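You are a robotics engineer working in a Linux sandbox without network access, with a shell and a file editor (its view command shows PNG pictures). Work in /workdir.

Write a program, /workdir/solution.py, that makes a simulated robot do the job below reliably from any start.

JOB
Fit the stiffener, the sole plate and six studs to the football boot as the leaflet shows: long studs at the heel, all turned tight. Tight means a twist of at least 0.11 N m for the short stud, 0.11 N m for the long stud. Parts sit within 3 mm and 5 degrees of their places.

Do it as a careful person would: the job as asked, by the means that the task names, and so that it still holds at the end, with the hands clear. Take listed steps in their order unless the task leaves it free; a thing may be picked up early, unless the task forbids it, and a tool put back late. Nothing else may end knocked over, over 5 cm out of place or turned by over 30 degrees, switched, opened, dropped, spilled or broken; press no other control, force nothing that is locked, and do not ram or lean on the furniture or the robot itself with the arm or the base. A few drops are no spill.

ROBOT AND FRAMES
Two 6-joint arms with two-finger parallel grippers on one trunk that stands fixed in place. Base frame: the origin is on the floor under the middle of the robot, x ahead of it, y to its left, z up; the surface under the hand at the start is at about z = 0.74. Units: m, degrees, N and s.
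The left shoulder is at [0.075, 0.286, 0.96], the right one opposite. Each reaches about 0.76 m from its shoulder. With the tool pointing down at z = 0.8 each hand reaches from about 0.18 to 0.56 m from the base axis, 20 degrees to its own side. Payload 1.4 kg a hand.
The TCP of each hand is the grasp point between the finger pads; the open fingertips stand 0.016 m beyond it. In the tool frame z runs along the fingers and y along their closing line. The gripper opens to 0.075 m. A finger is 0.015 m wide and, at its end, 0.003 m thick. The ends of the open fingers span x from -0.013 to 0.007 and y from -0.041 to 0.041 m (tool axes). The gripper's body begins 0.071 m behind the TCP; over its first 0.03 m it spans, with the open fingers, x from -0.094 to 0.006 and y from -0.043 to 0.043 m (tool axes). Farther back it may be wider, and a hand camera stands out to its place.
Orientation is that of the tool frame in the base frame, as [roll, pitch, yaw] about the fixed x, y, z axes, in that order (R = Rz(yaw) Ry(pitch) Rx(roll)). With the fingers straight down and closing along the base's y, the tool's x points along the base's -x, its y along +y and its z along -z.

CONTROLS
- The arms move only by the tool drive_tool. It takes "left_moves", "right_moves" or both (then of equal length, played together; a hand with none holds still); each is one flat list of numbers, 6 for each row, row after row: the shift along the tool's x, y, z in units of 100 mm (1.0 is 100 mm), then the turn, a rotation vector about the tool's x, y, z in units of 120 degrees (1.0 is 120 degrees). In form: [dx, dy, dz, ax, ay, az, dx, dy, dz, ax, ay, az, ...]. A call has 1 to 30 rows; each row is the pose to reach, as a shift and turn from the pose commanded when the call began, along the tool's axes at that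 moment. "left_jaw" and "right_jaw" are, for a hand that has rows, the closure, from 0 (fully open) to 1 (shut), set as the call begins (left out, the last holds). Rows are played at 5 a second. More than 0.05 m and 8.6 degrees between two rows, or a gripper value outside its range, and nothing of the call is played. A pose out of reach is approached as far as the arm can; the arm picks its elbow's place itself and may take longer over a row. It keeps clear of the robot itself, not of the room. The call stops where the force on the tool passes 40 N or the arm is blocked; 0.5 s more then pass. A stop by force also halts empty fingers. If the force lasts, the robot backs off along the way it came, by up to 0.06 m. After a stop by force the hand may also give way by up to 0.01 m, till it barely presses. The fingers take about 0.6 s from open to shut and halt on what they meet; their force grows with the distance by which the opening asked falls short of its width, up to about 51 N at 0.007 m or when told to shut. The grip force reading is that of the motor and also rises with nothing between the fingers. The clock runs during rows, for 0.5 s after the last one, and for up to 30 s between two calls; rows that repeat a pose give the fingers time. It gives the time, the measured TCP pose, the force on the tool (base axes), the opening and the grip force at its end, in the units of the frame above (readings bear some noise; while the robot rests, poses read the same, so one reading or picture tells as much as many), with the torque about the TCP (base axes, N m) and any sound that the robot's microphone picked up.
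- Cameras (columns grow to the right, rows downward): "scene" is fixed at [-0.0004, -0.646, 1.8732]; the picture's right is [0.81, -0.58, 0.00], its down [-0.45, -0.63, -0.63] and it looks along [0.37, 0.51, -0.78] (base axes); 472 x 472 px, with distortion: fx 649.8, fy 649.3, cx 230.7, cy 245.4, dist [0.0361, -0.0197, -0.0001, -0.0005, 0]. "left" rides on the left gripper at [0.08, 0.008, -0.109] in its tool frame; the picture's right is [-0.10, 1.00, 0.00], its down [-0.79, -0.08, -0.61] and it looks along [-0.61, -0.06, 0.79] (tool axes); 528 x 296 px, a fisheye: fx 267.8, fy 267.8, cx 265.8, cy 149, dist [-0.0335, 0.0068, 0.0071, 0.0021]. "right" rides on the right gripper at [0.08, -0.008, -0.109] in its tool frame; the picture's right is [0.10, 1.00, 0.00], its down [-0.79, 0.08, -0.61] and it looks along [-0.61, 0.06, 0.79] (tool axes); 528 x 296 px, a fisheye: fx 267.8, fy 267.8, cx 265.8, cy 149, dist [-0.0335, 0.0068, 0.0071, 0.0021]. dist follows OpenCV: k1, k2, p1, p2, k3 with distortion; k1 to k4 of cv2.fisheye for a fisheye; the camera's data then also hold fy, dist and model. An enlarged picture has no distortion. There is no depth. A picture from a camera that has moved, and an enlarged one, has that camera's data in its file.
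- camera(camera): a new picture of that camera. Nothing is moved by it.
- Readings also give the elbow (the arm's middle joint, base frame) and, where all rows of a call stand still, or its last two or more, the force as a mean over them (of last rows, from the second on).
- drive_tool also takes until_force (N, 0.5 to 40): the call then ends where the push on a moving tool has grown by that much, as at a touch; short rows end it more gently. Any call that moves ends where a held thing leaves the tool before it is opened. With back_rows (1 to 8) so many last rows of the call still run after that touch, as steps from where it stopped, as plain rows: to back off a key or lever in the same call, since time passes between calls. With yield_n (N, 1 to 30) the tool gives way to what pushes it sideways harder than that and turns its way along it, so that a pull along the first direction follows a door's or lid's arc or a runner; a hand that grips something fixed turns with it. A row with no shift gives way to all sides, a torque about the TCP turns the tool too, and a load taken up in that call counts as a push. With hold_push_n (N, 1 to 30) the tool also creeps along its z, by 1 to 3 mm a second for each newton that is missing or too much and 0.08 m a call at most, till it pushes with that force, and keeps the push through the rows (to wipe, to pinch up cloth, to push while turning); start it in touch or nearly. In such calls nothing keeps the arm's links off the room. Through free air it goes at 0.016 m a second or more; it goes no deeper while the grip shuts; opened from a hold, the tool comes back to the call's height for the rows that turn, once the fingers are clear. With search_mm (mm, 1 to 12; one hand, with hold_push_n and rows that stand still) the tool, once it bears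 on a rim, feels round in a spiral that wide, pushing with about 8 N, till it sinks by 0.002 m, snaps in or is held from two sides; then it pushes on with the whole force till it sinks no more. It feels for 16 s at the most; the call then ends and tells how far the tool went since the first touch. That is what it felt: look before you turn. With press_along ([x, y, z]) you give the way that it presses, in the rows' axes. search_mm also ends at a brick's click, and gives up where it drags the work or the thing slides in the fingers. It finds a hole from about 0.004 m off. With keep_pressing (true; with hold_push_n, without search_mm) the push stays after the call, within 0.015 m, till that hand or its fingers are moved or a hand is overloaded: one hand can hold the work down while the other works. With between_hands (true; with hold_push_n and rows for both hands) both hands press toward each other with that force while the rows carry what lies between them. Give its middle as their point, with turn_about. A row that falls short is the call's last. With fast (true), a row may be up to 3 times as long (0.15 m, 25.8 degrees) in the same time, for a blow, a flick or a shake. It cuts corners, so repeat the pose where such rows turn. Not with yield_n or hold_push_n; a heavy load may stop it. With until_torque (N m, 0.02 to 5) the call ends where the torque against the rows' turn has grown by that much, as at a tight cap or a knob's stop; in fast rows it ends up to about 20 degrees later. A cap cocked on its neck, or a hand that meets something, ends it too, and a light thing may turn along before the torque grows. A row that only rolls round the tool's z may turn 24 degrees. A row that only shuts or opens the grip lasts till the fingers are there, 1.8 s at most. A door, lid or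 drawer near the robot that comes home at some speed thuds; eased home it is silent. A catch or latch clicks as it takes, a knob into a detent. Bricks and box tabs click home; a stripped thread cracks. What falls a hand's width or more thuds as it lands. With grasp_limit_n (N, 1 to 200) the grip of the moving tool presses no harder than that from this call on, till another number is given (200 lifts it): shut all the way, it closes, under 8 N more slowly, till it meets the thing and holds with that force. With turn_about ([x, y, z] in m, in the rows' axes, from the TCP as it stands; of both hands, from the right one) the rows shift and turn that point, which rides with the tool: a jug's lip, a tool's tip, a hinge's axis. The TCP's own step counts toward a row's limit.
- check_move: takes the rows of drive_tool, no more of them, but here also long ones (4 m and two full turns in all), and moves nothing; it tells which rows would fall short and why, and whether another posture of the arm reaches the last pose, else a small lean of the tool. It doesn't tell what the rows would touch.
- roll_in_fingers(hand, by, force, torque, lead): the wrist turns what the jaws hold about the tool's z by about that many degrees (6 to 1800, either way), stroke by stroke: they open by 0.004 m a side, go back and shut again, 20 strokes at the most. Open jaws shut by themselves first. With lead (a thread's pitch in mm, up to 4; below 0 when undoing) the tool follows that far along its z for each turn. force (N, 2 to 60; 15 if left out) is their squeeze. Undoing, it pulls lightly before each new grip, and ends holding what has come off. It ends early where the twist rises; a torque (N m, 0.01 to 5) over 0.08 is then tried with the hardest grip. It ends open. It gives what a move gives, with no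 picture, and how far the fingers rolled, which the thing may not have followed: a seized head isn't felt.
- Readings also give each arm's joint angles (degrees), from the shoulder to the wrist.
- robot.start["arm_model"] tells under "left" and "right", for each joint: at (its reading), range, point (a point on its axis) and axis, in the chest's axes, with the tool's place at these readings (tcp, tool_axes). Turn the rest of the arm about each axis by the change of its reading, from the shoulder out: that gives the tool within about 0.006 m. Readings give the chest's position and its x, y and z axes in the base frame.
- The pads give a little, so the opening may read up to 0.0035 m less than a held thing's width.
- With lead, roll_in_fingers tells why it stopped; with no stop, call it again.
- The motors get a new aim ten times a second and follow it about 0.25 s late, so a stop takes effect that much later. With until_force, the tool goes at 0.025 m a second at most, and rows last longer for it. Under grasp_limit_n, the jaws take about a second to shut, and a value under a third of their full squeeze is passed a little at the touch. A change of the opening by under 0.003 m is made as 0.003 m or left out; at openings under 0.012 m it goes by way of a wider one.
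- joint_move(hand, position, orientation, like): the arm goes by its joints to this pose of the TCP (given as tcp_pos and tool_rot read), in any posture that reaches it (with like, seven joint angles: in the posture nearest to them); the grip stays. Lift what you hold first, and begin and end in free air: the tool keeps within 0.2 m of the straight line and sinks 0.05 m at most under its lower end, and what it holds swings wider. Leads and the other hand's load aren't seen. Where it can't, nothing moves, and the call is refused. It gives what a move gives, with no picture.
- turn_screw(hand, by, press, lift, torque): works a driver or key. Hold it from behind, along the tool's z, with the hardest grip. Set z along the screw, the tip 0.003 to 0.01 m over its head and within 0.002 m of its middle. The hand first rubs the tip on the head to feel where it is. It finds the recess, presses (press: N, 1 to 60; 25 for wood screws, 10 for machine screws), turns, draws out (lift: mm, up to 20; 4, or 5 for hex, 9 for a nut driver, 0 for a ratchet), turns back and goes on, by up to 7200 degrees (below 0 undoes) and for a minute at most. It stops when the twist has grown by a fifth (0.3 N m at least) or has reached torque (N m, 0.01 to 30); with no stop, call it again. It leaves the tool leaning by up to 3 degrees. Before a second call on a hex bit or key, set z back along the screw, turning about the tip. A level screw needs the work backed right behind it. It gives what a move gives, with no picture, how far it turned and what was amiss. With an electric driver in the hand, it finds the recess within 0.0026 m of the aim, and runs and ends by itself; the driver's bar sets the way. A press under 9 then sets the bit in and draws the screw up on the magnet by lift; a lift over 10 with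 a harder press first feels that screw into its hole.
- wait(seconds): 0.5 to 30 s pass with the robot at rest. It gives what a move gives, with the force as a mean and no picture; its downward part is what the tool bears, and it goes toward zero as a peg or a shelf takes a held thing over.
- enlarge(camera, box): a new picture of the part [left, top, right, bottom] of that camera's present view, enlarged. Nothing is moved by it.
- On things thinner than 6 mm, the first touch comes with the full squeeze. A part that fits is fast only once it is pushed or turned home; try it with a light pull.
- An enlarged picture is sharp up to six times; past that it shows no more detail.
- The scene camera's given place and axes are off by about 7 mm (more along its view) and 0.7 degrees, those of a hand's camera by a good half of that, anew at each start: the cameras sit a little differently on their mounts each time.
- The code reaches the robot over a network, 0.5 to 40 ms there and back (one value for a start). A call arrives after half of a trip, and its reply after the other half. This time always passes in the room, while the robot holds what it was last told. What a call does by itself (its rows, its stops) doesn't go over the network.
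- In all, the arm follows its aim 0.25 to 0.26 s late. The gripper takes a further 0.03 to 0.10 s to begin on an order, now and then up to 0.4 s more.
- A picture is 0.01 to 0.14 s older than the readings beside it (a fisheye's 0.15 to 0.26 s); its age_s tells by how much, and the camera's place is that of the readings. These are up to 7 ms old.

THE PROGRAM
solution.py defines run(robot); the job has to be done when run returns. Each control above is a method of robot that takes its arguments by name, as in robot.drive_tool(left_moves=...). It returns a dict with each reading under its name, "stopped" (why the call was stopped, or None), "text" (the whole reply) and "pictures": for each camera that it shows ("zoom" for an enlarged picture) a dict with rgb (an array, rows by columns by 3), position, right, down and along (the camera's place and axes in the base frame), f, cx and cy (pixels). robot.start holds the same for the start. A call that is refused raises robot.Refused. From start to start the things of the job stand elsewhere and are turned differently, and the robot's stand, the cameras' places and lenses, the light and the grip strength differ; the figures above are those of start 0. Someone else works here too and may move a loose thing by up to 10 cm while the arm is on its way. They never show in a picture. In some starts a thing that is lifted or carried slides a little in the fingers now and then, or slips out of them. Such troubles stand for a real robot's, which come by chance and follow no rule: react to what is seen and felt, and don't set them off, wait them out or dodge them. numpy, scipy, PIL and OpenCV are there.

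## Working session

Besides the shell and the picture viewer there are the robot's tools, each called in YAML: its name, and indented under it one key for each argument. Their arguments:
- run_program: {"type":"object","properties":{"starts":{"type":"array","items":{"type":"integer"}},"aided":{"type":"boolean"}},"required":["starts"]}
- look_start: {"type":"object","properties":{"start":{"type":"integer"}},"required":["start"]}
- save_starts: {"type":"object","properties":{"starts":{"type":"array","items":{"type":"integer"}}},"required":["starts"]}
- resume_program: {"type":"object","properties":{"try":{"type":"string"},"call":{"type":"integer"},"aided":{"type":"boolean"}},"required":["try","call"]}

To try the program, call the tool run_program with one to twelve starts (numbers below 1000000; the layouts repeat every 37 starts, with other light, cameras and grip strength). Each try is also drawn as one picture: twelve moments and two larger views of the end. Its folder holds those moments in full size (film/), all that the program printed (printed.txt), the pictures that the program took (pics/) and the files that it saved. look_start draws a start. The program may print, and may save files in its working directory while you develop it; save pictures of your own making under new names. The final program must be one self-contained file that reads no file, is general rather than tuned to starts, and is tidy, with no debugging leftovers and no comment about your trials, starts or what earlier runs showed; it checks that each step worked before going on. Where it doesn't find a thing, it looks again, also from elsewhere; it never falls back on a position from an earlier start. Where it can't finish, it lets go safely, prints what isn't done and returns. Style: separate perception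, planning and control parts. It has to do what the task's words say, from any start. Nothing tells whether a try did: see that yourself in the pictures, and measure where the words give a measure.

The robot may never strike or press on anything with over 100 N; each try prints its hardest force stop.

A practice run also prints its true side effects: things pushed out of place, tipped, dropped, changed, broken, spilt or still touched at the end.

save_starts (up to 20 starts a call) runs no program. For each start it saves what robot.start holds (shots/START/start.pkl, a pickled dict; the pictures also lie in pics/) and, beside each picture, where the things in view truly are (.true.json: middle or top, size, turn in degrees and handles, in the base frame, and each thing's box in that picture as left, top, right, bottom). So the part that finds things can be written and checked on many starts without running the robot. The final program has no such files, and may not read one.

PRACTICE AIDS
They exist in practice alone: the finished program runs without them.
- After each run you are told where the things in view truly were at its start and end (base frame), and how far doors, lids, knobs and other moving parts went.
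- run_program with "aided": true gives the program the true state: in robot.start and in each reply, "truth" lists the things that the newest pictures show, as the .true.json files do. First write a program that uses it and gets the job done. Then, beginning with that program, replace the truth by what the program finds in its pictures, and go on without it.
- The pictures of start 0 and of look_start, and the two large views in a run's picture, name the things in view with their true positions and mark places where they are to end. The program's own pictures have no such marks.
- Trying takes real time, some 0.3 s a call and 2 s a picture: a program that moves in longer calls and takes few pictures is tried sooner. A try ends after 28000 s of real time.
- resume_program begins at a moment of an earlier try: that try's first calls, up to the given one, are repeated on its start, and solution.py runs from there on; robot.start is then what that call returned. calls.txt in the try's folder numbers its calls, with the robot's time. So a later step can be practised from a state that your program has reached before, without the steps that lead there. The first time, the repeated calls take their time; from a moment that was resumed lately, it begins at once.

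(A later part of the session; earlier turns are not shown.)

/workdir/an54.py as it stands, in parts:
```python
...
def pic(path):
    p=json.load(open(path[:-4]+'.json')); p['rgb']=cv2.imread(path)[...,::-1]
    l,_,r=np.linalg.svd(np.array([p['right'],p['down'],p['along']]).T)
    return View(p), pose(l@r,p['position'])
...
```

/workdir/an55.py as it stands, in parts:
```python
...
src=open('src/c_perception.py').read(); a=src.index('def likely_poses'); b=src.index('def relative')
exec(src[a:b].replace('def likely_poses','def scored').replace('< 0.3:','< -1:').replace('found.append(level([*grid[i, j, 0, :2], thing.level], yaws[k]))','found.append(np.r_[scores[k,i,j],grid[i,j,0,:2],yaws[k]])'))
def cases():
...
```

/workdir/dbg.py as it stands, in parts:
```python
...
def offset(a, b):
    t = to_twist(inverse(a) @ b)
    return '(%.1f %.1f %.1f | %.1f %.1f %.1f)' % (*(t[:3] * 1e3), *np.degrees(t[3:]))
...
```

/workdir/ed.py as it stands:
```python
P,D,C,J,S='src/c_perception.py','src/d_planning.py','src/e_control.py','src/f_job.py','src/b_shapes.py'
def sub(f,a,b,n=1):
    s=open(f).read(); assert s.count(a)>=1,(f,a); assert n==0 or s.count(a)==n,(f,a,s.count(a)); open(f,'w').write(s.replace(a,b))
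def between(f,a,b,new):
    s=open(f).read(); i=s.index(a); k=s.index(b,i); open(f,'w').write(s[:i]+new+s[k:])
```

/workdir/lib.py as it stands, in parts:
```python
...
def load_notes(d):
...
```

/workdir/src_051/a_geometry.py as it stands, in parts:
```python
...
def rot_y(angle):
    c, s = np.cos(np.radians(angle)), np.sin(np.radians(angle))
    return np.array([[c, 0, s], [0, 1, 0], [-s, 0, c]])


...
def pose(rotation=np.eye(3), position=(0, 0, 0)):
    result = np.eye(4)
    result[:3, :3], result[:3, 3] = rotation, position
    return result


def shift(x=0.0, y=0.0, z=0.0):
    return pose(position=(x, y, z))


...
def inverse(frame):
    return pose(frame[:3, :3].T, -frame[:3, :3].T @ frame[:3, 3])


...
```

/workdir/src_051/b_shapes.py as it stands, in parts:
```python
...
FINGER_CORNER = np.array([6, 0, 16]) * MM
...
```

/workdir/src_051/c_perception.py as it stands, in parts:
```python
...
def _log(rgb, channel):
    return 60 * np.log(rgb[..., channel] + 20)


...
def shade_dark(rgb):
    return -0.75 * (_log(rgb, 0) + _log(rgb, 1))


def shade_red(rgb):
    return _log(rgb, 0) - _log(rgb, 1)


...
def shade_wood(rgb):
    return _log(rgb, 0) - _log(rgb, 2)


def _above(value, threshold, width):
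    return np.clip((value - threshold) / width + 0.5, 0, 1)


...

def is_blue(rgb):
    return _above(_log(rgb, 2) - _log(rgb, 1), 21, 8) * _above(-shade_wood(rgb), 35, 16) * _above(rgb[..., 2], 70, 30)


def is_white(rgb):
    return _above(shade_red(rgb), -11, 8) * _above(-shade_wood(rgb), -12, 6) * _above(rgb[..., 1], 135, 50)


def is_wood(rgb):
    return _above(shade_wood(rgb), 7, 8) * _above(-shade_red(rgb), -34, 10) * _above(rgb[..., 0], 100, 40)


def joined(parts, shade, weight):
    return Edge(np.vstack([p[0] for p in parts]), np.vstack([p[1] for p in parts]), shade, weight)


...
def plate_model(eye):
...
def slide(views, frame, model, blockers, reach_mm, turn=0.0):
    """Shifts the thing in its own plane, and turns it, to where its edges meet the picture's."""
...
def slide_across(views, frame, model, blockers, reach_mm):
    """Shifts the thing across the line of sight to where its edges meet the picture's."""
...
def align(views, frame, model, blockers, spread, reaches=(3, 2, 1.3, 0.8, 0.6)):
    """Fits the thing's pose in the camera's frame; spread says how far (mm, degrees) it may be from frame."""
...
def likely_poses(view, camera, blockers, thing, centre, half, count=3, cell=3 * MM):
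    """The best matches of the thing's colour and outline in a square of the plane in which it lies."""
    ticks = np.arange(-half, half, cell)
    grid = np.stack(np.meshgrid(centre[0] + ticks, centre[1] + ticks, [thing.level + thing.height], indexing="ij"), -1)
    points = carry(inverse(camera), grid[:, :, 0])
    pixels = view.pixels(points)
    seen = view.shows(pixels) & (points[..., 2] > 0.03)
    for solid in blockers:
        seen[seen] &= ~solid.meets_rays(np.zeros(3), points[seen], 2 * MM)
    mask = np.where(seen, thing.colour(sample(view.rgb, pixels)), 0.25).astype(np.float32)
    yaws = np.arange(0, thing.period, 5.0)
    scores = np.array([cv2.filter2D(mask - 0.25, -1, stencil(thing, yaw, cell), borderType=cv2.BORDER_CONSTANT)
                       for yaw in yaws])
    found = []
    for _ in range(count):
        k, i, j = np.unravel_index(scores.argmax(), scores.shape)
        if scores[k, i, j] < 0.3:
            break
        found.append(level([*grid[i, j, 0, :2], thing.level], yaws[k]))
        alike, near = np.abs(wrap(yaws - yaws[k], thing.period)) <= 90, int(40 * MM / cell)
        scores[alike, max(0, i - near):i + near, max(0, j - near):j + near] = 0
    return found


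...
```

View /workdir/v/m.png

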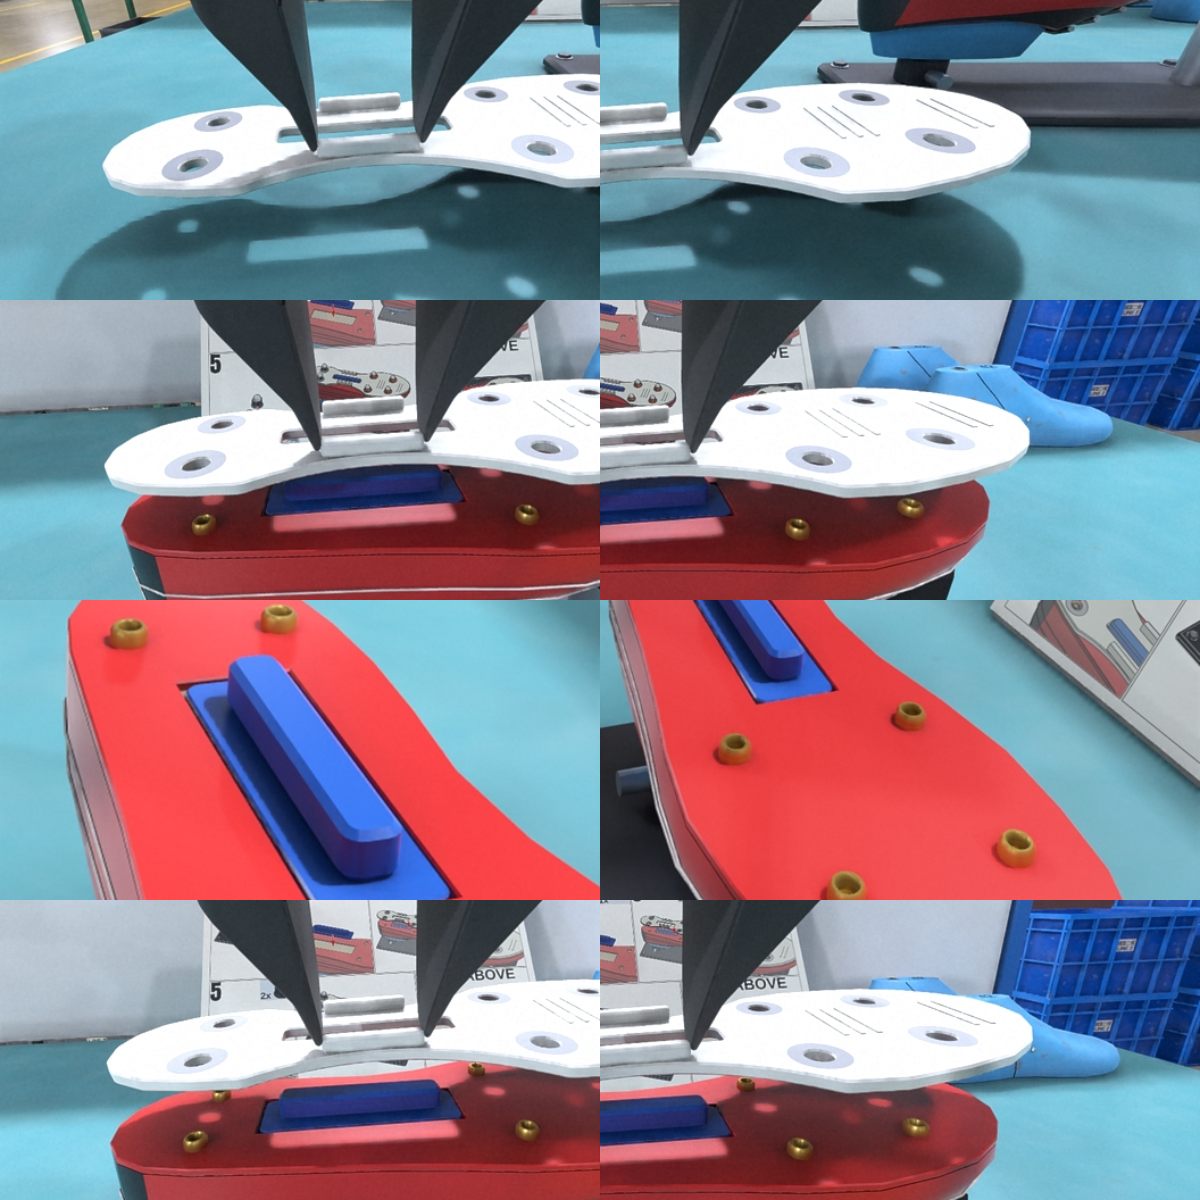

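```bash
cd /workdir && python - <<'E'
from ed import *
between(P,'def is_blue(rgb):','def joined(','''def is_blue(rgb):
    return _above(_log(rgb, 2) - _log(rgb, 1), 17, 22) * _above(-shade_wood(rgb), 12, 16) * _above(rgb[..., 2], 70, 30)


def is_white(rgb):
    return _above(shade_red(rgb), -11, 8) * _above(-shade_wood(rgb), -21, 12) * _above(rgb[..., 1], 130, 60)


def is_wood(rgb):
    return _above(shade_wood(rgb), -4, 24) * _above(-shade_red(rgb), -36, 10) * _above(rgb[..., 0], 95, 40)


''')
sub(P,'''def _above(value, threshold, width):
''','''def _above(value, threshold, width):
    """A soft step from 0 to 1, so that a colour still counts in part where glare washes it out."""
''')
sub(P,'if scores[k, i, j] < 0.3:','if scores[k, i, j] < 0.2:')
sub('an55.py',"'< 0.3:'","'< 0.2:'")
E
cat > an57.py <<'E'
import lib
from lib import *
from an54 import pic
def variant(k):
    def shade(rgb): return shade_dark(rgb)-k*rgb[...,0]
    def model(eye):
        e=plate_model(eye); return [x._replace(shade=shade) if x.shade is shade_dark else x for x in e]
    return model
def check(views,local,bl,model,tool):
    out=[]
    for swing in (0,5,-5,11,-11):
        g=tool@pose(rot_y(swing),FINGER_CORNER)@shift(*-FINGER_CORNER)@inverse(tool)@local
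        out.append(align(views,slide(views,g,model,bl,10,4),model,bl,(5,5,3,3,3,3)))
    return out
if __name__=='__main__':
    N=[n for n in load_notes('053_start403') if n['tag']=='sole plate' and n['side']=='left'][-1]
    tool=inverse(N['camera'])@N['tool']
    views=[pic(f'runs/054_start312/pics/{k}_zoom.png')[0] for k in (169,170)]
    best=None
    for sw in (0,5,-5,10,-10):
        g=tool@pose(rot_y(sw),FINGER_CORNER)@shift(*-FINGER_CORNER)@inverse(tool)@N['local']
        s=align(views,slide_across(views,g,plate_model,[],12),plate_model,N['blockers'],(10,10,10,4,4,4),(7,5,4,3,2,1.3,.8,.6))
        best=s if best is None or s.support>best.support else best
    print(best.support)
    for ks in ((169,170),(177,178),(184,185),(250,251)):
        views=[pic(f'runs/054_start312/pics/{k}_zoom.png')[0] for k in ks]
        for k in (0,0.3,0.6):
            S=check(views,best.pose,N['blockers'],variant(k),tool)
            print(ks,k,np.array([s.support for s in S]),offset(best.pose,max(S,key=lambda s:s.support).pose))
E
python an57.py
```

```text
0.9479166666666666
(169, 170) 0 [0.95 0.29 0.28 0.22 0.16] (-0.0 0.0 -0.0 | 0.0 -0.0 -0.0)
(169, 170) 0.3 [0.95 0.28 0.38 0.22 0.14] (-0.0 -0.0 0.0 | 0.0 -0.0 0.0)
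(169, 170) 0.6 [0.95 0.28 0.38 0.23 0.15] (-0.0 -0.0 0.0 | 0.0 0.0 0.0)
(177, 178) 0 [0.28 0.32 0.14 0.22 0.14] (0.7 3.9 -2.5 | -4.1 -0.1 -1.4)
(177, 178) 0.3 [0.9  0.89 0.19 0.21 0.19] (-0.1 -0.4 -1.2 | -2.9 0.2 0.2)
(177, 178) 0.6 [0.9  0.89 0.19 0.23 0.2 ] (-0.1 -0.4 -1.2 | -2.9 0.2 0.2)
(184, 185) 0 [0.16 0.3  0.16 0.3  0.17] (-2.0 5.4 -5.0 | -7.6 1.2 3.9)
(184, 185) 0.3 [0.17 0.33 0.16 0.16 0.17] (1.1 -6.3 -0.4 | -6.2 -0.2 -2.1)
(184, 185) 0.6 [0.18 0.37 0.15 0.31 0.16] (1.1 -6.0 -0.5 | -6.4 -0.2 -1.8)
(250, 251) 0 [0.19 0.74 0.21 0.17 0.16] (-0.1 -0.3 -2.3 | -5.1 0.2 0.5)
(250, 251) 0.3 [0.26 0.83 0.24 0.18 0.17] (-0.1 -0.3 -2.4 | -5.1 0.2 0.5)
(250, 251) 0.6 [0.31 0.85 0.24 0.21 0.19] (-0.1 -0.3 -2.4 | -5.1 0.2 0.5)
```

```bash
cd /workdir && cat > an58.py <<'E'
from an57 import *
import time,sys
cv2.setNumThreads(1)
def swung(tool,f,a): return tool@pose(rot_y(a),FINGER_CORNER)@shift(*-FINGER_CORNER)@inverse(tool)@f
tag=sys.argv[1]
cases=[]
for d in sorted(glob.glob('runs/053*')):
    N=[n for n in load_notes(d) if n['tag']==tag and n['side']=='left' and n['gap']<(0.045 if 'plate' in tag else 0.015) and (n['frame'][2,3]>0.885 or n['frame'][2,3]<0.8)]
    for n in N[:1]+N[-1:]: cases.append((n['views'],n['local'],n['blockers'],inverse(n['camera'])@n['tool']))
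m0=plate_model if 'plate' in tag else stiffener_model; m3=variant(0.4) if 'plate' in tag else m0
SP=(5,5,3,3,3,3)
V={'flat':lambda v,g,b:align(v,slide(v,g,m0,b,10,4),m0,b,SP),
   'flat3':lambda v,g,b:align(v,slide(v,g,m3,b,10,4),m3,b,SP),
   'across':lambda v,g,b:align(v,slide_across(v,g,m3,b,10),m3,b,SP),
   'none':lambda v,g,b:align(v,g,m3,b,SP)}
rng=np.random.default_rng(0)
for name,f in V.items():
    t=time.time(); R=[]
    for v,local,b,tool in cases:
        R.append([f(v,swung(tool,local,a)@shift(*rng.normal(0,[1.5e-3,.7e-3,.5e-3] if 'plate' in tag else [4e-3,2.5e-3,1e-3])),b).support>0.7 for a in (0,2,-2,4,-4,7,-7)])
    print(name,np.mean(R,0),'%.2f s'%((time.time()-t)/len(cases)/7))
E
export OMP_NUM_THREADS=1 OPENBLAS_NUM_THREADS=1; (python an58.py "sole plate" > /tmp/a.txt 2>&1 & python an58.py stiffener > /tmp/b.txt 2>&1; wait); cat /tmp/a.txt /tmp/b.txt
```

```text
flat [0.92 0.79 0.92 0.04 0.17 0.04 0.17] 0.15 s
flat3 [0.96 0.92 0.96 0.17 0.04 0.   0.12] 0.15 s
across [0.96 0.96 0.96 0.92 0.88 0.   0.  ] 0.05 s
none [0.92 0.96 0.96 0.88 0.92 0.04 0.08] 0.03 s
flat [1.   1.   1.   1.   1.   0.96 0.75] 0.03 s
flat3 [1.   1.   1.   1.   1.   0.83 0.79] 0.03 s
across [1.   1.   1.   1.   1.   0.79 0.71] 0.02 s
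none [0.96 0.79 0.79 0.92 0.71 0.83 0.67] 0.01 s
```

```bash
cd /workdir && ls && ls src && wc -l src/* solution.py && cat mkfinal.py build.sh
```

```text
an1.pkl
an1.py
an10.py
an11.py
an12.py
an13.py
an14.py
an15.py
an16.py
an17.py
an2.py
an20.py
an21.py
an22.py
an23.py
an24.py
an25.py
an3.pkl
an3.py
an30.py
an31.py
an32.py
an33.py
an4.py
an40.py
an41.py
an42.py
an43.py
an44.py
an45.py
an46.py
an47.py
an5.py
an50.py
an51.py
an52.py
an53.py
an54.py
an55.py
an56.py
an57.py
an58.py
an6.py
an7.py
an8.py
an9.py
base0.py
base1.py
boot_mean.npy
brief.sh
build.sh
cals.pkl
common.py
dbg.py
devlib.py
ed.py
exp1.py
exp10.py
exp11.py
exp2.py
exp3.py
exp4.py
exp5.py
exp6.py
exp7.py
exp8.py
exp9.py
exp_b.py
exp_f.py
exp_g.py
final_047.py
final_052.py
final_054.py
full.py
geo1.py
geofit.py
kin0.py
layouts.pkl
lib.py
lin.pkl
mkfinal.py
models.py
mon2.py
mont.py
ov.py
pics
plate_mean.npy
plot.py
pm.py
rect.py
runs
short.py
shots
solution.py
src
src_031
src_035
src_039
src_046
src_051
start0
t1.py
t2.py
t3.py
t4.py
t5.py
t6.py
t7.py
t8.py
v
vis.py
x1.py
a_geometry.py
b_shapes.py
c_perception.py
d_planning.py
e_control.py
f_job.py
   148 src/a_geometry.py
    80 src/b_shapes.py
   428 src/c_perception.py
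   404 src/d_planning.py
   387 src/e_control.py
   572 src/f_job.py
  1990 solution.py
  4009 total
import re, glob, ast, sys
parts = [open(f).read().strip('\n') for f in sorted(glob.glob('src/[a-z]_*.py'))]
s = '\n\n\n'.join(parts) + '\n'
s = re.sub(r'(?m)^ *(log|note|state|checkpoint|snapshot)\(.*\n', '', s)
a = "    def carry_out(self, first=0):\n        steps = self.steps()[first:]\n"
assert a in s
s = s.replace(a, "    def carry_out(self):\n        steps = self.steps()\n")
s += "\n\ndef run(robot):\n    Job(robot).carry_out()\n"
tree = ast.parse(s)
open('solution.py', 'w').write(s)
# checks: undefined names, unused definitions, unused locals, long lines
import builtins
top = set()
for n in tree.body:
    if isinstance(n, (ast.FunctionDef, ast.ClassDef)): top.add(n.name)
    elif isinstance(n, (ast.Import, ast.ImportFrom)): top |= {(x.asname or x.name) for x in n.names}
    elif isinstance(n, ast.Assign):
        for t in n.targets: top |= {x.id for x in ast.walk(t) if isinstance(x, ast.Name)}
loads = {x.id for x in ast.walk(tree) if isinstance(x, ast.Name) and isinstance(x.ctx, ast.Load)}
stores = {x.id for x in ast.walk(tree) if isinstance(x, ast.Name) and isinstance(x.ctx, ast.Store)} | {x.arg for x in ast.walk(tree) if isinstance(x, ast.arg)} | {x.name for x in ast.walk(tree) if isinstance(x, (ast.FunctionDef, ast.ExceptHandler)) and x.name}
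attrs = {x.attr for x in ast.walk(tree) if isinstance(x, ast.Attribute) and isinstance(x.ctx, ast.Load)}
print('undefined', loads - top - stores - set(dir(builtins)))
print('unused top', top - loads - {'run'})
for c in tree.body:
    if isinstance(c, ast.ClassDef):
        print('unused in', c.name, [m.name for m in c.body if isinstance(m, ast.FunctionDef) and m.name not in attrs and not m.name.startswith('__')])
print('unused attrs', {x.attr for x in ast.walk(tree) if isinstance(x, ast.Attribute) and isinstance(x.ctx, ast.Store)} - attrs)
for f in ast.walk(tree):
    if isinstance(f, ast.FunctionDef):
        st = {x.id for x in ast.walk(f) if isinstance(x, ast.Name) and isinstance(x.ctx, ast.Store)} | {x.arg for x in f.args.args}
        ld = {x.id for x in ast.walk(f) if isinstance(x, ast.Name) and isinstance(x.ctx, ast.Load)}
        if st - ld - {'_', 'self'}: print('unused local', f.name, st - ld - {'_', 'self'})
print('long', [i + 1 for i, l in enumerate(s.split('\n')) if len(l) > 120], 'lines', s.count('\n'))
#!/bin/bash
# usage: [CK=runs/.../ck_x.pkl] build.sh [extra files]  -> solution.py
cat src/[a-z]_*.py "$@" > solution.py
if [ -n "$CK" ]; then echo "STATE = '$(base64 -w0 $CK)'" >> solution.py; fi
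python -c "import ast;ast.parse(open('solution.py').read())"
```

```bash
cd /workdir && cat ed.py && cmp solution.py final_054.py && echo same && cat src/*job*.py
```

```text
P,D,C,J,S='src/c_perception.py','src/d_planning.py','src/e_control.py','src/f_job.py','src/b_shapes.py'
def sub(f,a,b,n=1):
    s=open(f).read(); assert s.count(a)>=1,(f,a); assert n==0 or s.count(a)==n,(f,a,s.count(a)); open(f,'w').write(s.replace(a,b))
def between(f,a,b,new):
    s=open(f).read(); i=s.index(a); k=s.index(b,i); open(f,'w').write(s[:i]+new+s[k:])
same


# ====================================================================== the job

# What a hand carries: its pose in the hand, the tool's pose when it was taken, and the heading to set it with.
Load = namedtuple("Load", "name held origin heading")

# A stud that stands in its thread: the heading of a pair of flats on the boot, and its height over the plate.
Started = namedtuple("Started", "heading height")

# How far (mm and degrees along each axis) a thing may be from where it is expected.
LYING, STANDING_FAST, HELD = (5, 5, 4, 0.4, 0.4, 3), (2, 2, 2, 0.5, 0.5, 0.5), (4, 4, 3, 1.5, 1.5, 2)


class Job:
    def __init__(self, robot):
        self.robot = robot
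        self.left, self.right = Arm(robot, "left"), Arm(robot, "right")
        self.left.partner, self.right.partner = self.right, self.left
        self.block, self.stock, self.fitted = None, {}, []
        self.last_seen = {STIFFENER.name: BASE["left"] + [0.54, 0, 0], PLATE.name: BASE["left"] + [0.38, 0, 0],
                          STUD_BLOCK.name: BASE["right"] + [0.4, 0.05, 0], BOOT.name: np.array([0.5, 0, SOLE_Z])}
        self.load, self.started, self.carried = None, None, set()

    def seen_by(self, arm, frame):
        """A pose known to the other arm, in this arm's terms; the boot is their common ground."""
        return arm.boot @ inverse(arm.partner.boot) @ frame

    def other_hand(self, arm):
        other = arm.partner
        return [solid.moved(self.seen_by(arm, other.tool)) for solid in gripper_solids(other.gap)]

    def park(self, arm):
        outward = np.sign(BASE[arm.side][1])
        arm.travel(within_reach(arm.side, 15 * outward, 0.28, 1.0, 0, 10))

    def park_both(self):
        """Parks the higher hand first, unless the other one is in its way."""
        higher = max((self.left, self.right), key=lambda arm: corner_of(arm.tool)[2])
        try:
            self.park(higher)
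            self.park(higher.partner)
        except Stopped:
            self.park(higher.partner)
            self.park(higher)

    # ---- finding things

    def spot(self, arm, thing, centre, half):
        """Looks for a thing round a place from where the camera is now."""
        unsure = 1.0 if len(arm.calibration.records) > 3 else 4.0
        hidden = arm.blockers([BOOT_BODY.moved(arm.boot)] if thing.level == TABLE_Z else [])
        for guess in likely_poses(arm.picture(), arm.camera, hidden, thing, centre, half):
            views = arm.close_ups(thing, guess, 25 * MM)
            sighting = arm.locate(views, thing.model, guess, (10, 10, 4 * unsure, 0.7 * unsure, 0.7 * unsure, 5), 18, 6)
            for _ in range(2):
                if sighting.support < 0.85:
                    spread = (10, 10, 2 * unsure, unsure, unsure, 5)
                    sighting = arm.locate(views, thing.model, sighting.pose, spread, 8, 2)
            note(arm, views, "spot " + thing.name, thing.model, sighting)
            if sighting.support > (0.45 if thing is BOOT else 0.83) and sighting.count > 25:
                return sighting.pose
        return None

    def find(self, arm, thing):
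        """Looks for a thing from one place after another, first round the place where it was last seen."""
        near = self.last_seen[thing.name]
        places = [BASE[arm.side] + rot_z(angle) @ [distance, 0, 0]
                  for angle in (0, -30, 30) for distance in (0.42, 0.58, 0.28)]
        for place in [near] + sorted(places, key=lambda place: norm(place[:2] - near[:2])):
            target = np.array([*place[:2], thing.level])
            height = 0.36 if thing is BOOT else 0.42
            arm.travel(overlook(arm.side, arm.calibration.mount(), target, height), gap=0.075)
            frame = None
            if thing.name in self.carried:
                frame = self.spot(arm, thing._replace(level=SOLE_Z), arm.boot[:3, 3], 0.17)
            if frame is None:
                frame = self.spot(arm, thing, target, 0.36)
            if frame is not None:
                self.last_seen[thing.name] = frame[:3, 3]
                return frame
        raise Trouble("the %s is not to be seen" % thing.name)

    def sight(self, arm, thing, frame, spread, reach_mm, turn=0, solids=(), details=()):
        """Sights a thing near that pose, more widely if need be; details are places to enlarge as well."""
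        for reach in (reach_mm, reach_mm + 8, reach_mm + 20):
            views = arm.close_ups(thing, frame, (6 + reach) * MM)
            views += [arm.close_up([place], (25 + reach) * MM) for place in details]
            sighting = arm.locate(views, thing.model, frame, spread, reach, turn, solids)
            note(arm, views, thing.name, thing.model, sighting)
            if sighting.support > 0.6:
                return sighting
        raise Trouble("the %s camera doesn't see the %s where it should be" % (arm.side, thing.name))

    # ---- getting to know the arms

    def seat_camera(self, arm):
        """Finds from the fingertips where the camera sits on the hand."""
        views = [arm.close_up([carry(arm.tool, [0, side * arm.gap / 2, 8 * MM])], 15 * MM) for side in (-1, 1)]
        sighting = fingers_in(views, inverse(arm.calibration.mount()), arm.gap)
        log("fingers", sighting.support)
        if sighting.support > 0.7:
            arm.calibration.add_fingers(sighting)
        return sighting.support > 0.7

    def calibrate(self, arm):
        """Looks at the boot from many postures to learn how the arm's readings err."""
        outward = np.sign(BASE[arm.side][1])
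        for angle in (15, 0, 30):
            arm.travel(within_reach(arm.side, angle * outward, 0.28, 1.0, 0, angle / 3), gap=0.075)
            if self.seat_camera(arm):
                break
        else:
            raise Trouble("the %s camera doesn't see its fingers" % arm.side)
        boot = self.find(arm, BOOT)
        for inward, aside, height, swing, pitch in (
                (0.09, 0.03, 0.09, 0, 28), (0.05, 0.05, 0.06, 45, 33), (0.05, 0.05, 0.06, -45, 33),
                (0, 0, 0.04, -30, 46), (0, 0, 0.04, 30, 46), (0, 0.08, 0.04, 0, 40), (0.01, -0.06, 0.04, 0, 48),
                (0.07, 0.04, 0.07, 20, 25), (0.02, 0.05, 0.03, -20, 38), (0.03, 0.0, 0.04, 10, 42)):
            place = np.array([boot[0, 3] - inward, boot[1, 3] + aside * outward, SOLE_Z + height])
            angle, distance = polar(arm.side, corner_pose(place, 0, 0))[:2]
            arm.move(within_reach(arm.side, angle, distance, place[2], swing, pitch, 4))
            new = len(arm.calibration.records) < 3
            views = arm.close_ups(BOOT, boot, (15 if new else 5) * MM)
            sighting = arm.locate(views, boot_model, boot, (10, 10, 10, 4, 4, 4), 25 if new else 8, 4 if new else 1)
            for _ in range(2):
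                if sighting.support < 0.75:
                    sighting = arm.locate(views, boot_model, sighting.pose, (10, 10, 10, 4, 4, 4), 15, 2)
            note(arm, views, "calibrate", boot_model, sighting)
            if sighting.support > 0.55:
                arm.calibration.add_boot(arm.q, arm.torques, arm.slack,
                                         sighting._replace(pose=inverse(arm.camera) @ sighting.pose))
                boot = arm.boot
        log("calibration", arm.calibration.values, "misfit", np.sqrt(np.mean(arm.calibration._misfit(arm.calibration.values)[34:] ** 2)), arm.lag)
        if len(arm.calibration.records) < 5:
            raise Trouble("the %s camera doesn't see the boot well" % arm.side)
        self.park(arm)

    # ---- the stiffener and the plate

    def rake(self, arm, part):
        """Draws a far stiffener nearer by one end."""
        first, last = raking_poses(arm.side, part)
        arm.travel(backed_off(arm.side, first, 0.035), gap=0.0)
        first, last = raking_poses(arm.side, self.sight(arm, STIFFENER, part, LYING, 12, 5).pose)
        arm.move(backed_off(arm.side, first, 0.018), pace=0.3)
        arm.settle(first, within=1.5, degrees=3)
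        arm.move(*[shift(*(last - first)[:3, 3] * share) @ first for share in (0.25, 0.5, 0.75, 1)], pace=0.2)
        arm.move(shift(z=0.03) @ last)

    def take(self, arm, thing, part, grasp):
        """Grips a part that lies on the table and lifts it."""
        tool, gap, width = grasp
        grip = inverse(part) @ tool
        arm.travel(backed_off(arm.side, tool, 0.035), gap=gap)
        part = self.sight(arm, thing, part, LYING, 14, 4).pose
        arm.move(shift(z=0.009) @ part @ grip, pace=0.3)
        for _ in range(3):
            arm.settle(part @ grip, within=0.8, degrees=2, tries=6)
            part = self.sight(arm, thing, part, (4, 4, 1.5, 0.4, 0.4, 3), 3, 1).pose
            if not arm.correction(part @ grip, FINGER_CORNER, 1.5, 1.2, 3).any():
                break
        arm.grip(0.0, 200, rows=6)
        log("gap", arm.gap)
        if not width - 4 * MM < arm.gap < width + 1.5 * MM:
            arm.withdraw(gap, 0.03)
            raise Trouble("the fingers missed the %s" % thing.name)
        tool = arm.tool
        part = level(corner_of(tool), wrap(heading_of(tool) - yaw_of(part), 90)) @ shift(*-corner_of(tool)) @ part
        if abs(wrap(heading_of(tool) - yaw_of(part))) > 90 and thing.period == 180:
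            part = part @ pose(rot_z(180))
        self.load = Load(thing.name, inverse(tool) @ part, tool, None)
        self.carried.add(thing.name)
        arm.move(*[raised(arm.side, tool, corner_of(tool)[2] + height, -2) for height in (0.015, 0.04)], pace=0.3)
        if on_boot(part):
            self.park(arm)

    def let_go(self, arm):
        """Takes the push off the load, so that the hand won't drop as it opens, and notes where the load stays."""
        arm.relax(lean=0.4)
        self.last_seen[self.load.name], self.load = corner_of(arm.tool), None

    def put_down(self, arm, tool):
        """Takes the held part to that pose of the tool and lets it go."""
        arm.travel(backed_off(arm.side, tool, 0.012), pace=0.6)
        arm.settle(backed_off(arm.side, tool, 0.007), within=0.8, height=1.5, degrees=3, tries=6)
        arm.lower(0.011)
        self.let_go(arm)
        arm.withdraw(arm.gap + 0.018, 0.035)

    def check_hold(self, arm, thing):
        """Sees how the part lies in the hand, where it may have slid or swung between the pads."""
        views, sightings = arm.close_ups(thing, arm.tool @ self.load.held, 20 * MM), []
        for swing in (0, 5, -5, 11, -11, 18, -18):
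            guess = arm.tool @ pose(rot_y(swing), FINGER_CORNER) @ shift(*-FINGER_CORNER) @ self.load.held
            sightings.append(arm.locate(views, thing.model, guess, (5, 5, 3, 3, 3, 3), 10, 4))
            note(arm, views, thing.name, thing.model, sightings[-1])
            if sightings[-1].support > 0.75:
                break
        best = max(sightings, key=lambda sighting: sighting.support)
        if best.support < 0.6:
            raise Trouble("the %s has slid far in the fingers" % thing.name)
        log("hold", offset(self.load.held, inverse(arm.tool) @ best.pose))
        self.load = self.load._replace(held=inverse(arm.tool) @ best.pose)
        return self.load.held

    def watch_boot(self, watcher, target, heading, elevation, tools):
        """Stations the other arm's camera beside the poses of the hand at work."""
        watcher.travel(watching_pose(watcher.side, watcher.calibration.mount(), carry(watcher.boot, target),
                                     heading, elevation, [self.seen_by(watcher, tool) for tool in tools]), gap=0.075)
        watcher.relax()

    def sight_laying(self, thing, boot, guess, part):
        """Where a part is on the boot; boot is the right arm's sighting, part about where the left arm has it.

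        The left camera helps with the stiffener; the plate hides the boot from it.
        """
        left, right = self.left, self.right
        seen = self.sight(right, thing, boot.pose @ guess, HELD, 3, 1, self.other_hand(right))
        sightings = [relative(seen, boot, right.camera[:3, 3], 0.002)]
        if thing is STIFFENER:
            seen = self.sight(left, thing, part, HELD, 3, 1)
            below = seen.pose @ inverse(sightings[0].pose)
            below = self.sight(left, BOOT, level(below[:3, 3], yaw_of(left.boot)), STANDING_FAST, 4, 0,
                               [solid.moved(seen.pose) for solid in (FLANGE, RIB)])
            sightings.append(relative(seen, below, left.camera[:3, 3], 0.002))
        log("   sightings", [offset(guess, s.pose) for s in sightings])
        return fused(sightings)

    def lay(self, thing, seat, hover, heading, degrees):
        """Brings the held part to its seat on the boot, as the other arm's camera guides it, and lets it go."""
        arm, held = self.left, self.check_hold(self.left, thing)
        goal = arm.boot @ seat @ inverse(held)
        self.watch_boot(self.right, seat[:3, 3], heading, 38, [goal, shift(z=0.07) @ goal])
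        under = BOOT if thing is STIFFENER else BOOT._replace(model=stiffened_boot_model)
        boot = self.sight(self.right, under, self.right.boot, STANDING_FAST, 4)
        arm.travel(backed_off(arm.side, goal, 0.035), pace=0.6)
        held = self.check_hold(arm, thing)
        point, goal = held[:3, 3], arm.boot @ seat @ inverse(held)

        def look():
            """The part's offset from its seat, and the tool's pose that would seat it."""
            part = arm.tool @ held
            where = self.sight_laying(thing, boot, seat @ inverse(goal @ held) @ part, part)
            log("lay", offset(seat, where))
            return inverse(seat) @ where, part @ inverse(where) @ seat @ inverse(held)

        def above(lean):
            return level_as(backed_off(arm.side, goal, hover), arm.tool, point, lean)

        for _ in range(4):
            arm.move(backed_off(arm.side, goal, hover + 0.008), pace=0.3)
            for _ in range(6):
                arm.settle(above(1.5), point, 0.4, 1.5, degrees, tries=5)
                off, goal = look()
                if not arm.correction(above(2.2), point, 0.7, 2.5, 1.4 * degrees).any():
                    break
            arm.lower(off[2, 3] + 0.003)
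            arm.press(3)
            log("pressed")
            off, goal = look()
            if is_seated(off):
                break
            arm.lower(-hover)
        else:
            raise Trouble("the %s doesn't go home" % thing.name)
        part = arm.tool @ held
        self.let_go(arm)
        arm.withdraw(arm.gap + 0.02, 0.035)
        off = inverse(seat) @ self.sight_laying(thing, boot, seat @ off, part)
        log("let go", offset(np.eye(4), off))
        if not is_seated(off):
            raise Trouble("the %s has left its seat" % thing.name)

    def fit_stiffener(self):
        arm = self.left
        for _ in range(4):
            if self.load:
                break
            part = self.find(arm, STIFFENER)
            grasp = rib_grasp(arm.side, part, arm.boot)
            if grasp:
                self.take(arm, STIFFENER, part, grasp)
            else:
                self.rake(arm, part)
        if not self.load:
            raise Trouble("the stiffener stays out of reach")
        self.lay(STIFFENER, shift(*POCKET), 6 * MM, 25, 0.7)

    def fit_plate(self):
        arm = self.left
        for _ in range(4):
            if self.load:
                break
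            part = self.find(arm, PLATE)
            grasp = lug_grasp(arm.side, part, arm.boot)
            if grasp:
                self.take(arm, PLATE, part, grasp)
            else:
                grasp, target = plate_shift(arm.side, part, arm.boot)
                self.take(arm, PLATE, part, grasp)
                self.put_down(arm, target)
        if not self.load:
            raise Trouble("the sole plate stays out of reach")
        self.lay(PLATE, np.eye(4), 14 * MM, 55, 0.4)

    # ---- the studs

    def survey_block(self):
        arm = self.right
        for _ in range(2):
            self.block = self.find(arm, STUD_BLOCK)
            self.stock = stock_in(arm.close_ups(STUD_BLOCK, self.block)[0], inverse(arm.camera) @ self.block)
            log("stock", self.stock)
            if len(self.stock) + len(self.fitted) == len(HOLES):
                break

    def sight_stud_in_block(self, seat, reach_mm, turn):
        thing, stud = STUD_BLOCK._replace(model=stocked_block_model(self.stock)), shift(*BLOCK_SEATS[seat], BLOCK_TOP)
        self.block = self.sight(self.right, thing, self.block, LYING, reach_mm, turn,
                                details=[(self.block @ stud)[:3, 3]]).pose
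        return self.block @ stud

    def take_stud(self, hole):
        """Takes the nearest stud of the right kind from the block."""
        arm, heel = self.right, HOLE_IS_HEEL[hole]
        if self.block is None:
            self.survey_block()
        places = {seat: carry(self.block, [*BLOCK_SEATS[seat], BLOCK_TOP])
                  for seat in self.stock if self.stock[seat] == heel}
        if not places:
            raise Trouble("no %s stud is left in the block" % ("long" if heel else "short"))
        seat = min(places, key=lambda seat: norm(places[seat] - BASE[arm.side]))
        arm.travel(stud_hover(arm.side, places[seat], arm.boot), gap=0.034)
        stud = self.sight_stud_in_block(seat, 14, 4)
        views = [arm.close_up([carry(stud, [0, 0, 6 * MM])], 14 * MM)]
        close = arm.locate(views, stud_model(heel, hexagon=False), stud, (1, 1, 1, 0.2, 0.2, 0.01)).pose
        turn = pose(rot_z(hexagon_turn(views, inverse(arm.camera) @ close, heel, arm.blockers())))
        note(arm, views, "hex", stud_model(heel), Sighting(close @ turn, 0, 0, 0))
        pitch, heading, setting = stud_transfer(arm.side, stud @ turn, arm.boot @ stud_seat(hole), arm.boot)
        log("transfer", seat, pitch, heading, setting, "hex", yaw_of(turn))
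        goal = corner_pose(carry(stud, [0, 0, STUD_GRIP_Z]), heading, pitch)
        arm.move(shift(z=0.03) @ goal, shift(z=0.012) @ goal, backed_off(arm.side, goal, 0.006), pace=0.4)
        for _ in range(5):
            stud = self.sight_stud_in_block(seat, 3, 1)
            goal = corner_pose(carry(stud, [0, 0, STUD_GRIP_Z]), heading, pitch)
            log("approach", offset(level(corner_of(goal), heading), level(corner_of(arm.tool), heading_of(arm.tool))), pitch_of(arm.tool))
            if not arm.correction(goal, FINGER_CORNER, 1.1, 0.8, 3).any():
                break
            arm.settle(goal, within=0.8, height=0.6, degrees=3, tries=6)
        arm.grip(0.0, 200, rows=6)
        log("gap", arm.gap)
        if abs(arm.gap - STUD_FLATS + 0.5 * MM) > 0.9 * MM:
            arm.withdraw(0.034, 0.03)
            raise Trouble("the fingers didn't get a stud by its flats")
        tool = arm.tool
        aside = (corner_of(tool) - stud[:3, 3]) @ tool[:3, 1]
        stud = level(stud[:3, 3] + aside * tool[:3, 1], heading_of(tool))
        self.load = Load("stud", inverse(tool) @ stud, tool, setting)
        del self.stock[seat]
        arm.move(*[shift(z=height) @ tool for height in (0.01, 0.02, 0.04)], pace=0.3)

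    def sight_washers(self, arm, hole, stud, margin):
        """Sights the plate round a hole, past a stud at about that pose on the boot, and mends the arm's bias."""
        heel = HOLE_IS_HEEL[hole]
        places = np.vstack([at_height(HOLES[HOLE_IS_HEEL == heel], PLATE_TOP), stud[:3, 3] + 6 * MM * UP])
        views = [arm.close_up(carry(arm.boot, places), margin)]
        hidden = self.in_the_way(arm) + studs_at([(arm.boot @ stud, heel)])
        plate = arm.seek(views, plate_model, arm.boot, (2, 2, 2, 0.4, 0.4, 0.4), 4, hidden)
        if plate.support < 0.7:
            wider = arm.locate(views, plate_model, arm.boot, (10, 10, 10, 0.4, 0.4, 0.4), 20, solids=hidden)
            plate = max(plate, wider, key=lambda sighting: sighting.support)
        log("      plate %.2f %d" % (plate.support, plate.count), offset(arm.boot, plate.pose), arm.bias * 1e3)
        if plate.support < 0.45:
            note(arm, views, "washers", plate_model, plate)
            raise Trouble("the %s camera doesn't see the plate's washers" % arm.side)
        miss = ((plate.pose - arm.boot) @ stud_seat(hole))[:3, 3]
        if norm(miss) > 2.5 * MM:
            arm.bias = arm.bias + miss
        return plate, views

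    def in_the_way(self, arm):
        return self.other_hand(arm) + studs_at([(arm.boot @ stud_seat(k), HOLE_IS_HEEL[k]) for k in self.fitted])

    def sight_stud(self, arm, hole, guess, spread=(1, 1, 1, 1.5, 1.5, 4), in_hand=False):
        """Where a stud is on the boot, as this camera sees it beside the plate's washers, and where the boot is."""
        plate, views = self.sight_washers(arm, hole, guess, 17 * MM)
        expected = arm.tool @ self.load.held if in_hand else plate.pose @ guess
        stud = arm.seek(views, stud_model(HOLE_IS_HEEL[hole], thread=True), expected, spread, 3, self.in_the_way(arm))
        note(arm, views, "stud", together(stud_model(HOLE_IS_HEEL[hole]), placed(plate_model, inverse(stud.pose) @ plate.pose)), stud)
        log("      stud", offset(stud_seat(hole), inverse(plate.pose) @ stud.pose))
        return relative(stud, plate, arm.camera[:3, 3], 0.03), plate.pose

    def sight_held_stud(self, hole):
        """Where the stud in the right hand is on the boot, as both cameras see it."""
        arm, held = self.right, self.load.held
        own, boot = self.sight_stud(arm, hole, inverse(arm.boot) @ arm.tool @ held, in_hand=True)
        where = fused([own, self.sight_stud(self.left, hole, own.pose)[0]])
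        slid = inverse(arm.tool @ held) @ boot @ where
        log("held", offset(stud_seat(hole), where), "slid", offset(np.eye(4), slid))
        if norm(slid[:3, 3]) > 5 * MM or tilt_of(slid) > 8:
            self.load = self.load._replace(held=held @ between_pads(slid))
            raise Trouble("a stud has slid in the fingers")
        return where

    def aim_stud(self, hole):
        """Brings the held stud's tip over the hole; gives its height above the insert."""
        arm, tip = self.right, np.array([0, 0, -THREAD_LENGTH])
        point = carry(self.load.held, tip)
        for _ in range(7):
            miss = np.r_[HOLES[hole], INSERT_TOP] - carry(self.sight_held_stud(hole), tip)
            goal = backed_off(arm.side, shift(*(arm.boot[:3, :3] @ miss)) @ arm.tool, 0.007)
            if not arm.correction(goal, point, 0.5, 5, 3).any():
                break
            arm.settle(goal, point, 0.3, 4, 3, tries=5)
        return -miss[2]

    def try_thread(self):
        """Tries the held stud with a light pull, and lets it go if its thread holds it."""
        arm = self.right
        seat = (arm.boot @ stud_seat(STUD_ORDER[len(self.fitted)]))[:3, 3]
        arm.relax()
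        before = (arm.tool @ self.load.held)[:3, 3]
        arm.lower(-0.01)
        rise = (arm.tool @ self.load.held)[2, 3] - before[2]
        log("pulled", rise * 1e3, (before - seat) * 1e3)
        if rise > 0.003 or norm(before - seat) > 0.01:
            return False
        self.load, self.started = None, Started(heading_of(arm.tool) - yaw_of(arm.boot), STARTED_HEIGHT)
        arm.withdraw(0.03, 0.025)
        return True

    def start_stud(self, hole):
        """Sets the held stud into its insert and presses and turns it till the thread takes."""
        arm, held, seat = self.right, self.load.held, stud_seat(hole)

        def above(straight, backed):
            upright = level(carry(arm.boot @ seat, straight * UP), self.load.heading) @ inverse(held)
            return backed_off(arm.side, upright, backed)

        arm.travel(above(0.0, 0.035), pace=0.6)
        self.sight_washers(arm, hole, inverse(arm.boot) @ arm.tool @ held, 35 * MM)
        for _ in range(4):
            arm.move(above(0.005, 0.007), pace=0.3)
            arm.lower(self.aim_stud(hole) + 0.003)
            arm.press(4)
            log("pressed", "model", offset(seat, inverse(arm.boot) @ arm.tool @ held))
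            arm.swing(arm.tool, (arm.tool @ held)[:3, 3], 0, -FIRST_TURN, 4)
            if self.try_thread():
                return
        raise Trouble("a stud doesn't take in its thread")

    def follow_stud(self, arm, hole):
        """Mends the reckoned height of the started stud by sight; gives its seat as this arm finds it."""
        seat, (heading, height) = stud_seat(hole), self.started
        stud, boot = self.sight_stud(arm, hole, seat @ level(height * UP, heading), (0.3, 0.3, 1, 0.3, 0.3, 4))
        log("standing", offset(seat, stud.pose), height * 1e3)
        height += np.clip((inverse(seat) @ stud.pose)[2, 3] - height, -MM, MM)
        self.started = Started(heading, float(np.clip(height, 0, STARTED_HEIGHT)))
        return (boot @ seat)[:3, 3]

    def screw_home(self, arm, hole):
        """Runs the started stud in, stroke by stroke, and turns it tight."""
        seat = (arm.boot @ stud_seat(hole))[:3, 3]
        pitch, low = stroke_plan(arm.side, seat)
        heading = low + 10 + (self.started.heading + yaw_of(arm.boot) - low - 10) % STROKE
        above = backed_off(arm.side, corner_pose(seat, heading, pitch), 0.028)
        if norm(corner_of(arm.tool) - corner_of(above)) > 0.02:
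            arm.travel(above, gap=0.03)
        else:
            arm.move(above, pace=0.5, gap=0.03)
        seat = self.follow_stud(arm, hole)
        goal = corner_pose(seat + (self.started.height + TURNING_GRIP_Z) * UP, heading, pitch)
        arm.move(backed_off(arm.side, goal, 0.003), pace=0.3)
        arm.settle(goal, within=1.5, height=1.2, degrees=3, tries=5)
        wrench = Wrench(arm, pitch, low, heading)
        for stroke in range(45):
            if stroke % 7 == 1:
                seat = self.follow_stud(arm, hole)
            height = self.started.height
            place = seat + (height + TURNING_GRIP_Z) * UP
            tight = wrench.stroke(place, wary=height < 1.5 * MM)
            self.started = Started(heading_of(arm.tool) - yaw_of(arm.boot),
                                   max(0.0, height - STROKE / 360 * THREAD_PITCH))
            if tight:
                arm.withdraw(0.03, 0.025)
                self.follow_stud(arm, hole)
                if self.started.height > 1.5 * MM:
                    raise Trouble("a stud is tight before it is down")
                return
            wrench.go_back(place)
        raise Trouble("a stud doesn't get tight")

    def fit_stud(self, hole):
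        """The right hand starts a stud as the left one watches; the nearer hand screws it home, the other away."""
        seat = stud_seat(hole)
        if self.started is None:
            if not self.load:
                self.take_stud(hole)
            place = (self.right.boot @ seat)[:3, 3]
            at_work = [corner_pose(place + z * UP, bearing("right", place) + swing, 40)
                       for swing in (-35, 0, 35) for z in (0, 0.05)]
            self.watch_boot(self.left, seat[:3, 3], -60, 27, at_work)
            checkpoint("held%d" % hole, self.robot, self)
            self.start_stud(hole)
            checkpoint("started%d" % hole, self.robot, self)
        arm = self.left if HOLE_IS_HEEL[hole] else self.right
        self.park(arm.partner)
        self.screw_home(arm, hole)
        self.fitted.append(hole)
        self.started = None

    # ---- the whole

    def prepare(self):
        self.park(self.right)
        for arm in (self.left, self.right):
            if len(arm.calibration.records) < 5:
                self.calibrate(arm)

    def steps(self):
        studs = [("stud %d (%s)" % (number, "long" if HOLE_IS_HEEL[hole] else "short"), partial(self.fit_stud, hole))
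                 for number, hole in enumerate(STUD_ORDER, 1)]
        return [("finding the boot", self.prepare), ("the stiffener", self.fit_stiffener),
                ("the sole plate", self.fit_plate)] + studs

    def recover(self, afresh):
        """Brings both hands clear after a trouble. A held part stays in its hand, unless it is to be taken afresh."""
        self.block = None
        carrier = self.right if self.load and self.load.name == "stud" else self.left
        if self.load:
            carrier.grip(0.0)
            if not carrier.holds:
                self.let_go(carrier)
            elif carrier is self.right:
                self.try_thread()
        for arm in (self.left, self.right):
            if not (self.load and arm is carrier):
                arm.grip(min(0.075, arm.gap + 0.018))
        self.park_both()
        if afresh and carrier is self.left:
            self.put_back()

    def put_back(self):
        """Lays what is still held where it was taken."""
        for arm in (self.left, self.right):
            if self.load and arm.holds:
                self.put_down(arm, self.load.origin)

    def finish(self):
        for step in (self.put_back, self.park_both):
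            self.succeeds(step, 1)

    def succeeds(self, step, tries):
        for attempt in range(tries):
            try:
                if attempt:
                    self.recover(afresh=attempt % 2 == 0)
                step()
                return True
            except (Trouble, self.robot.Refused, np.linalg.LinAlgError) as trouble:
                print("Trouble: %s." % trouble)
                snapshot(self)
        return False

    def carry_out(self, first=0):
        steps = self.steps()[first:]
        while steps and self.succeeds(steps[0][1], 6):
            steps.pop(0)
            checkpoint("step%d" % (9 - len(steps)), self.robot, self)
        self.finish()
        print("Not done: %s." % ", ".join(name for name, _ in steps) if steps else "All parts are fitted and tight.")
```

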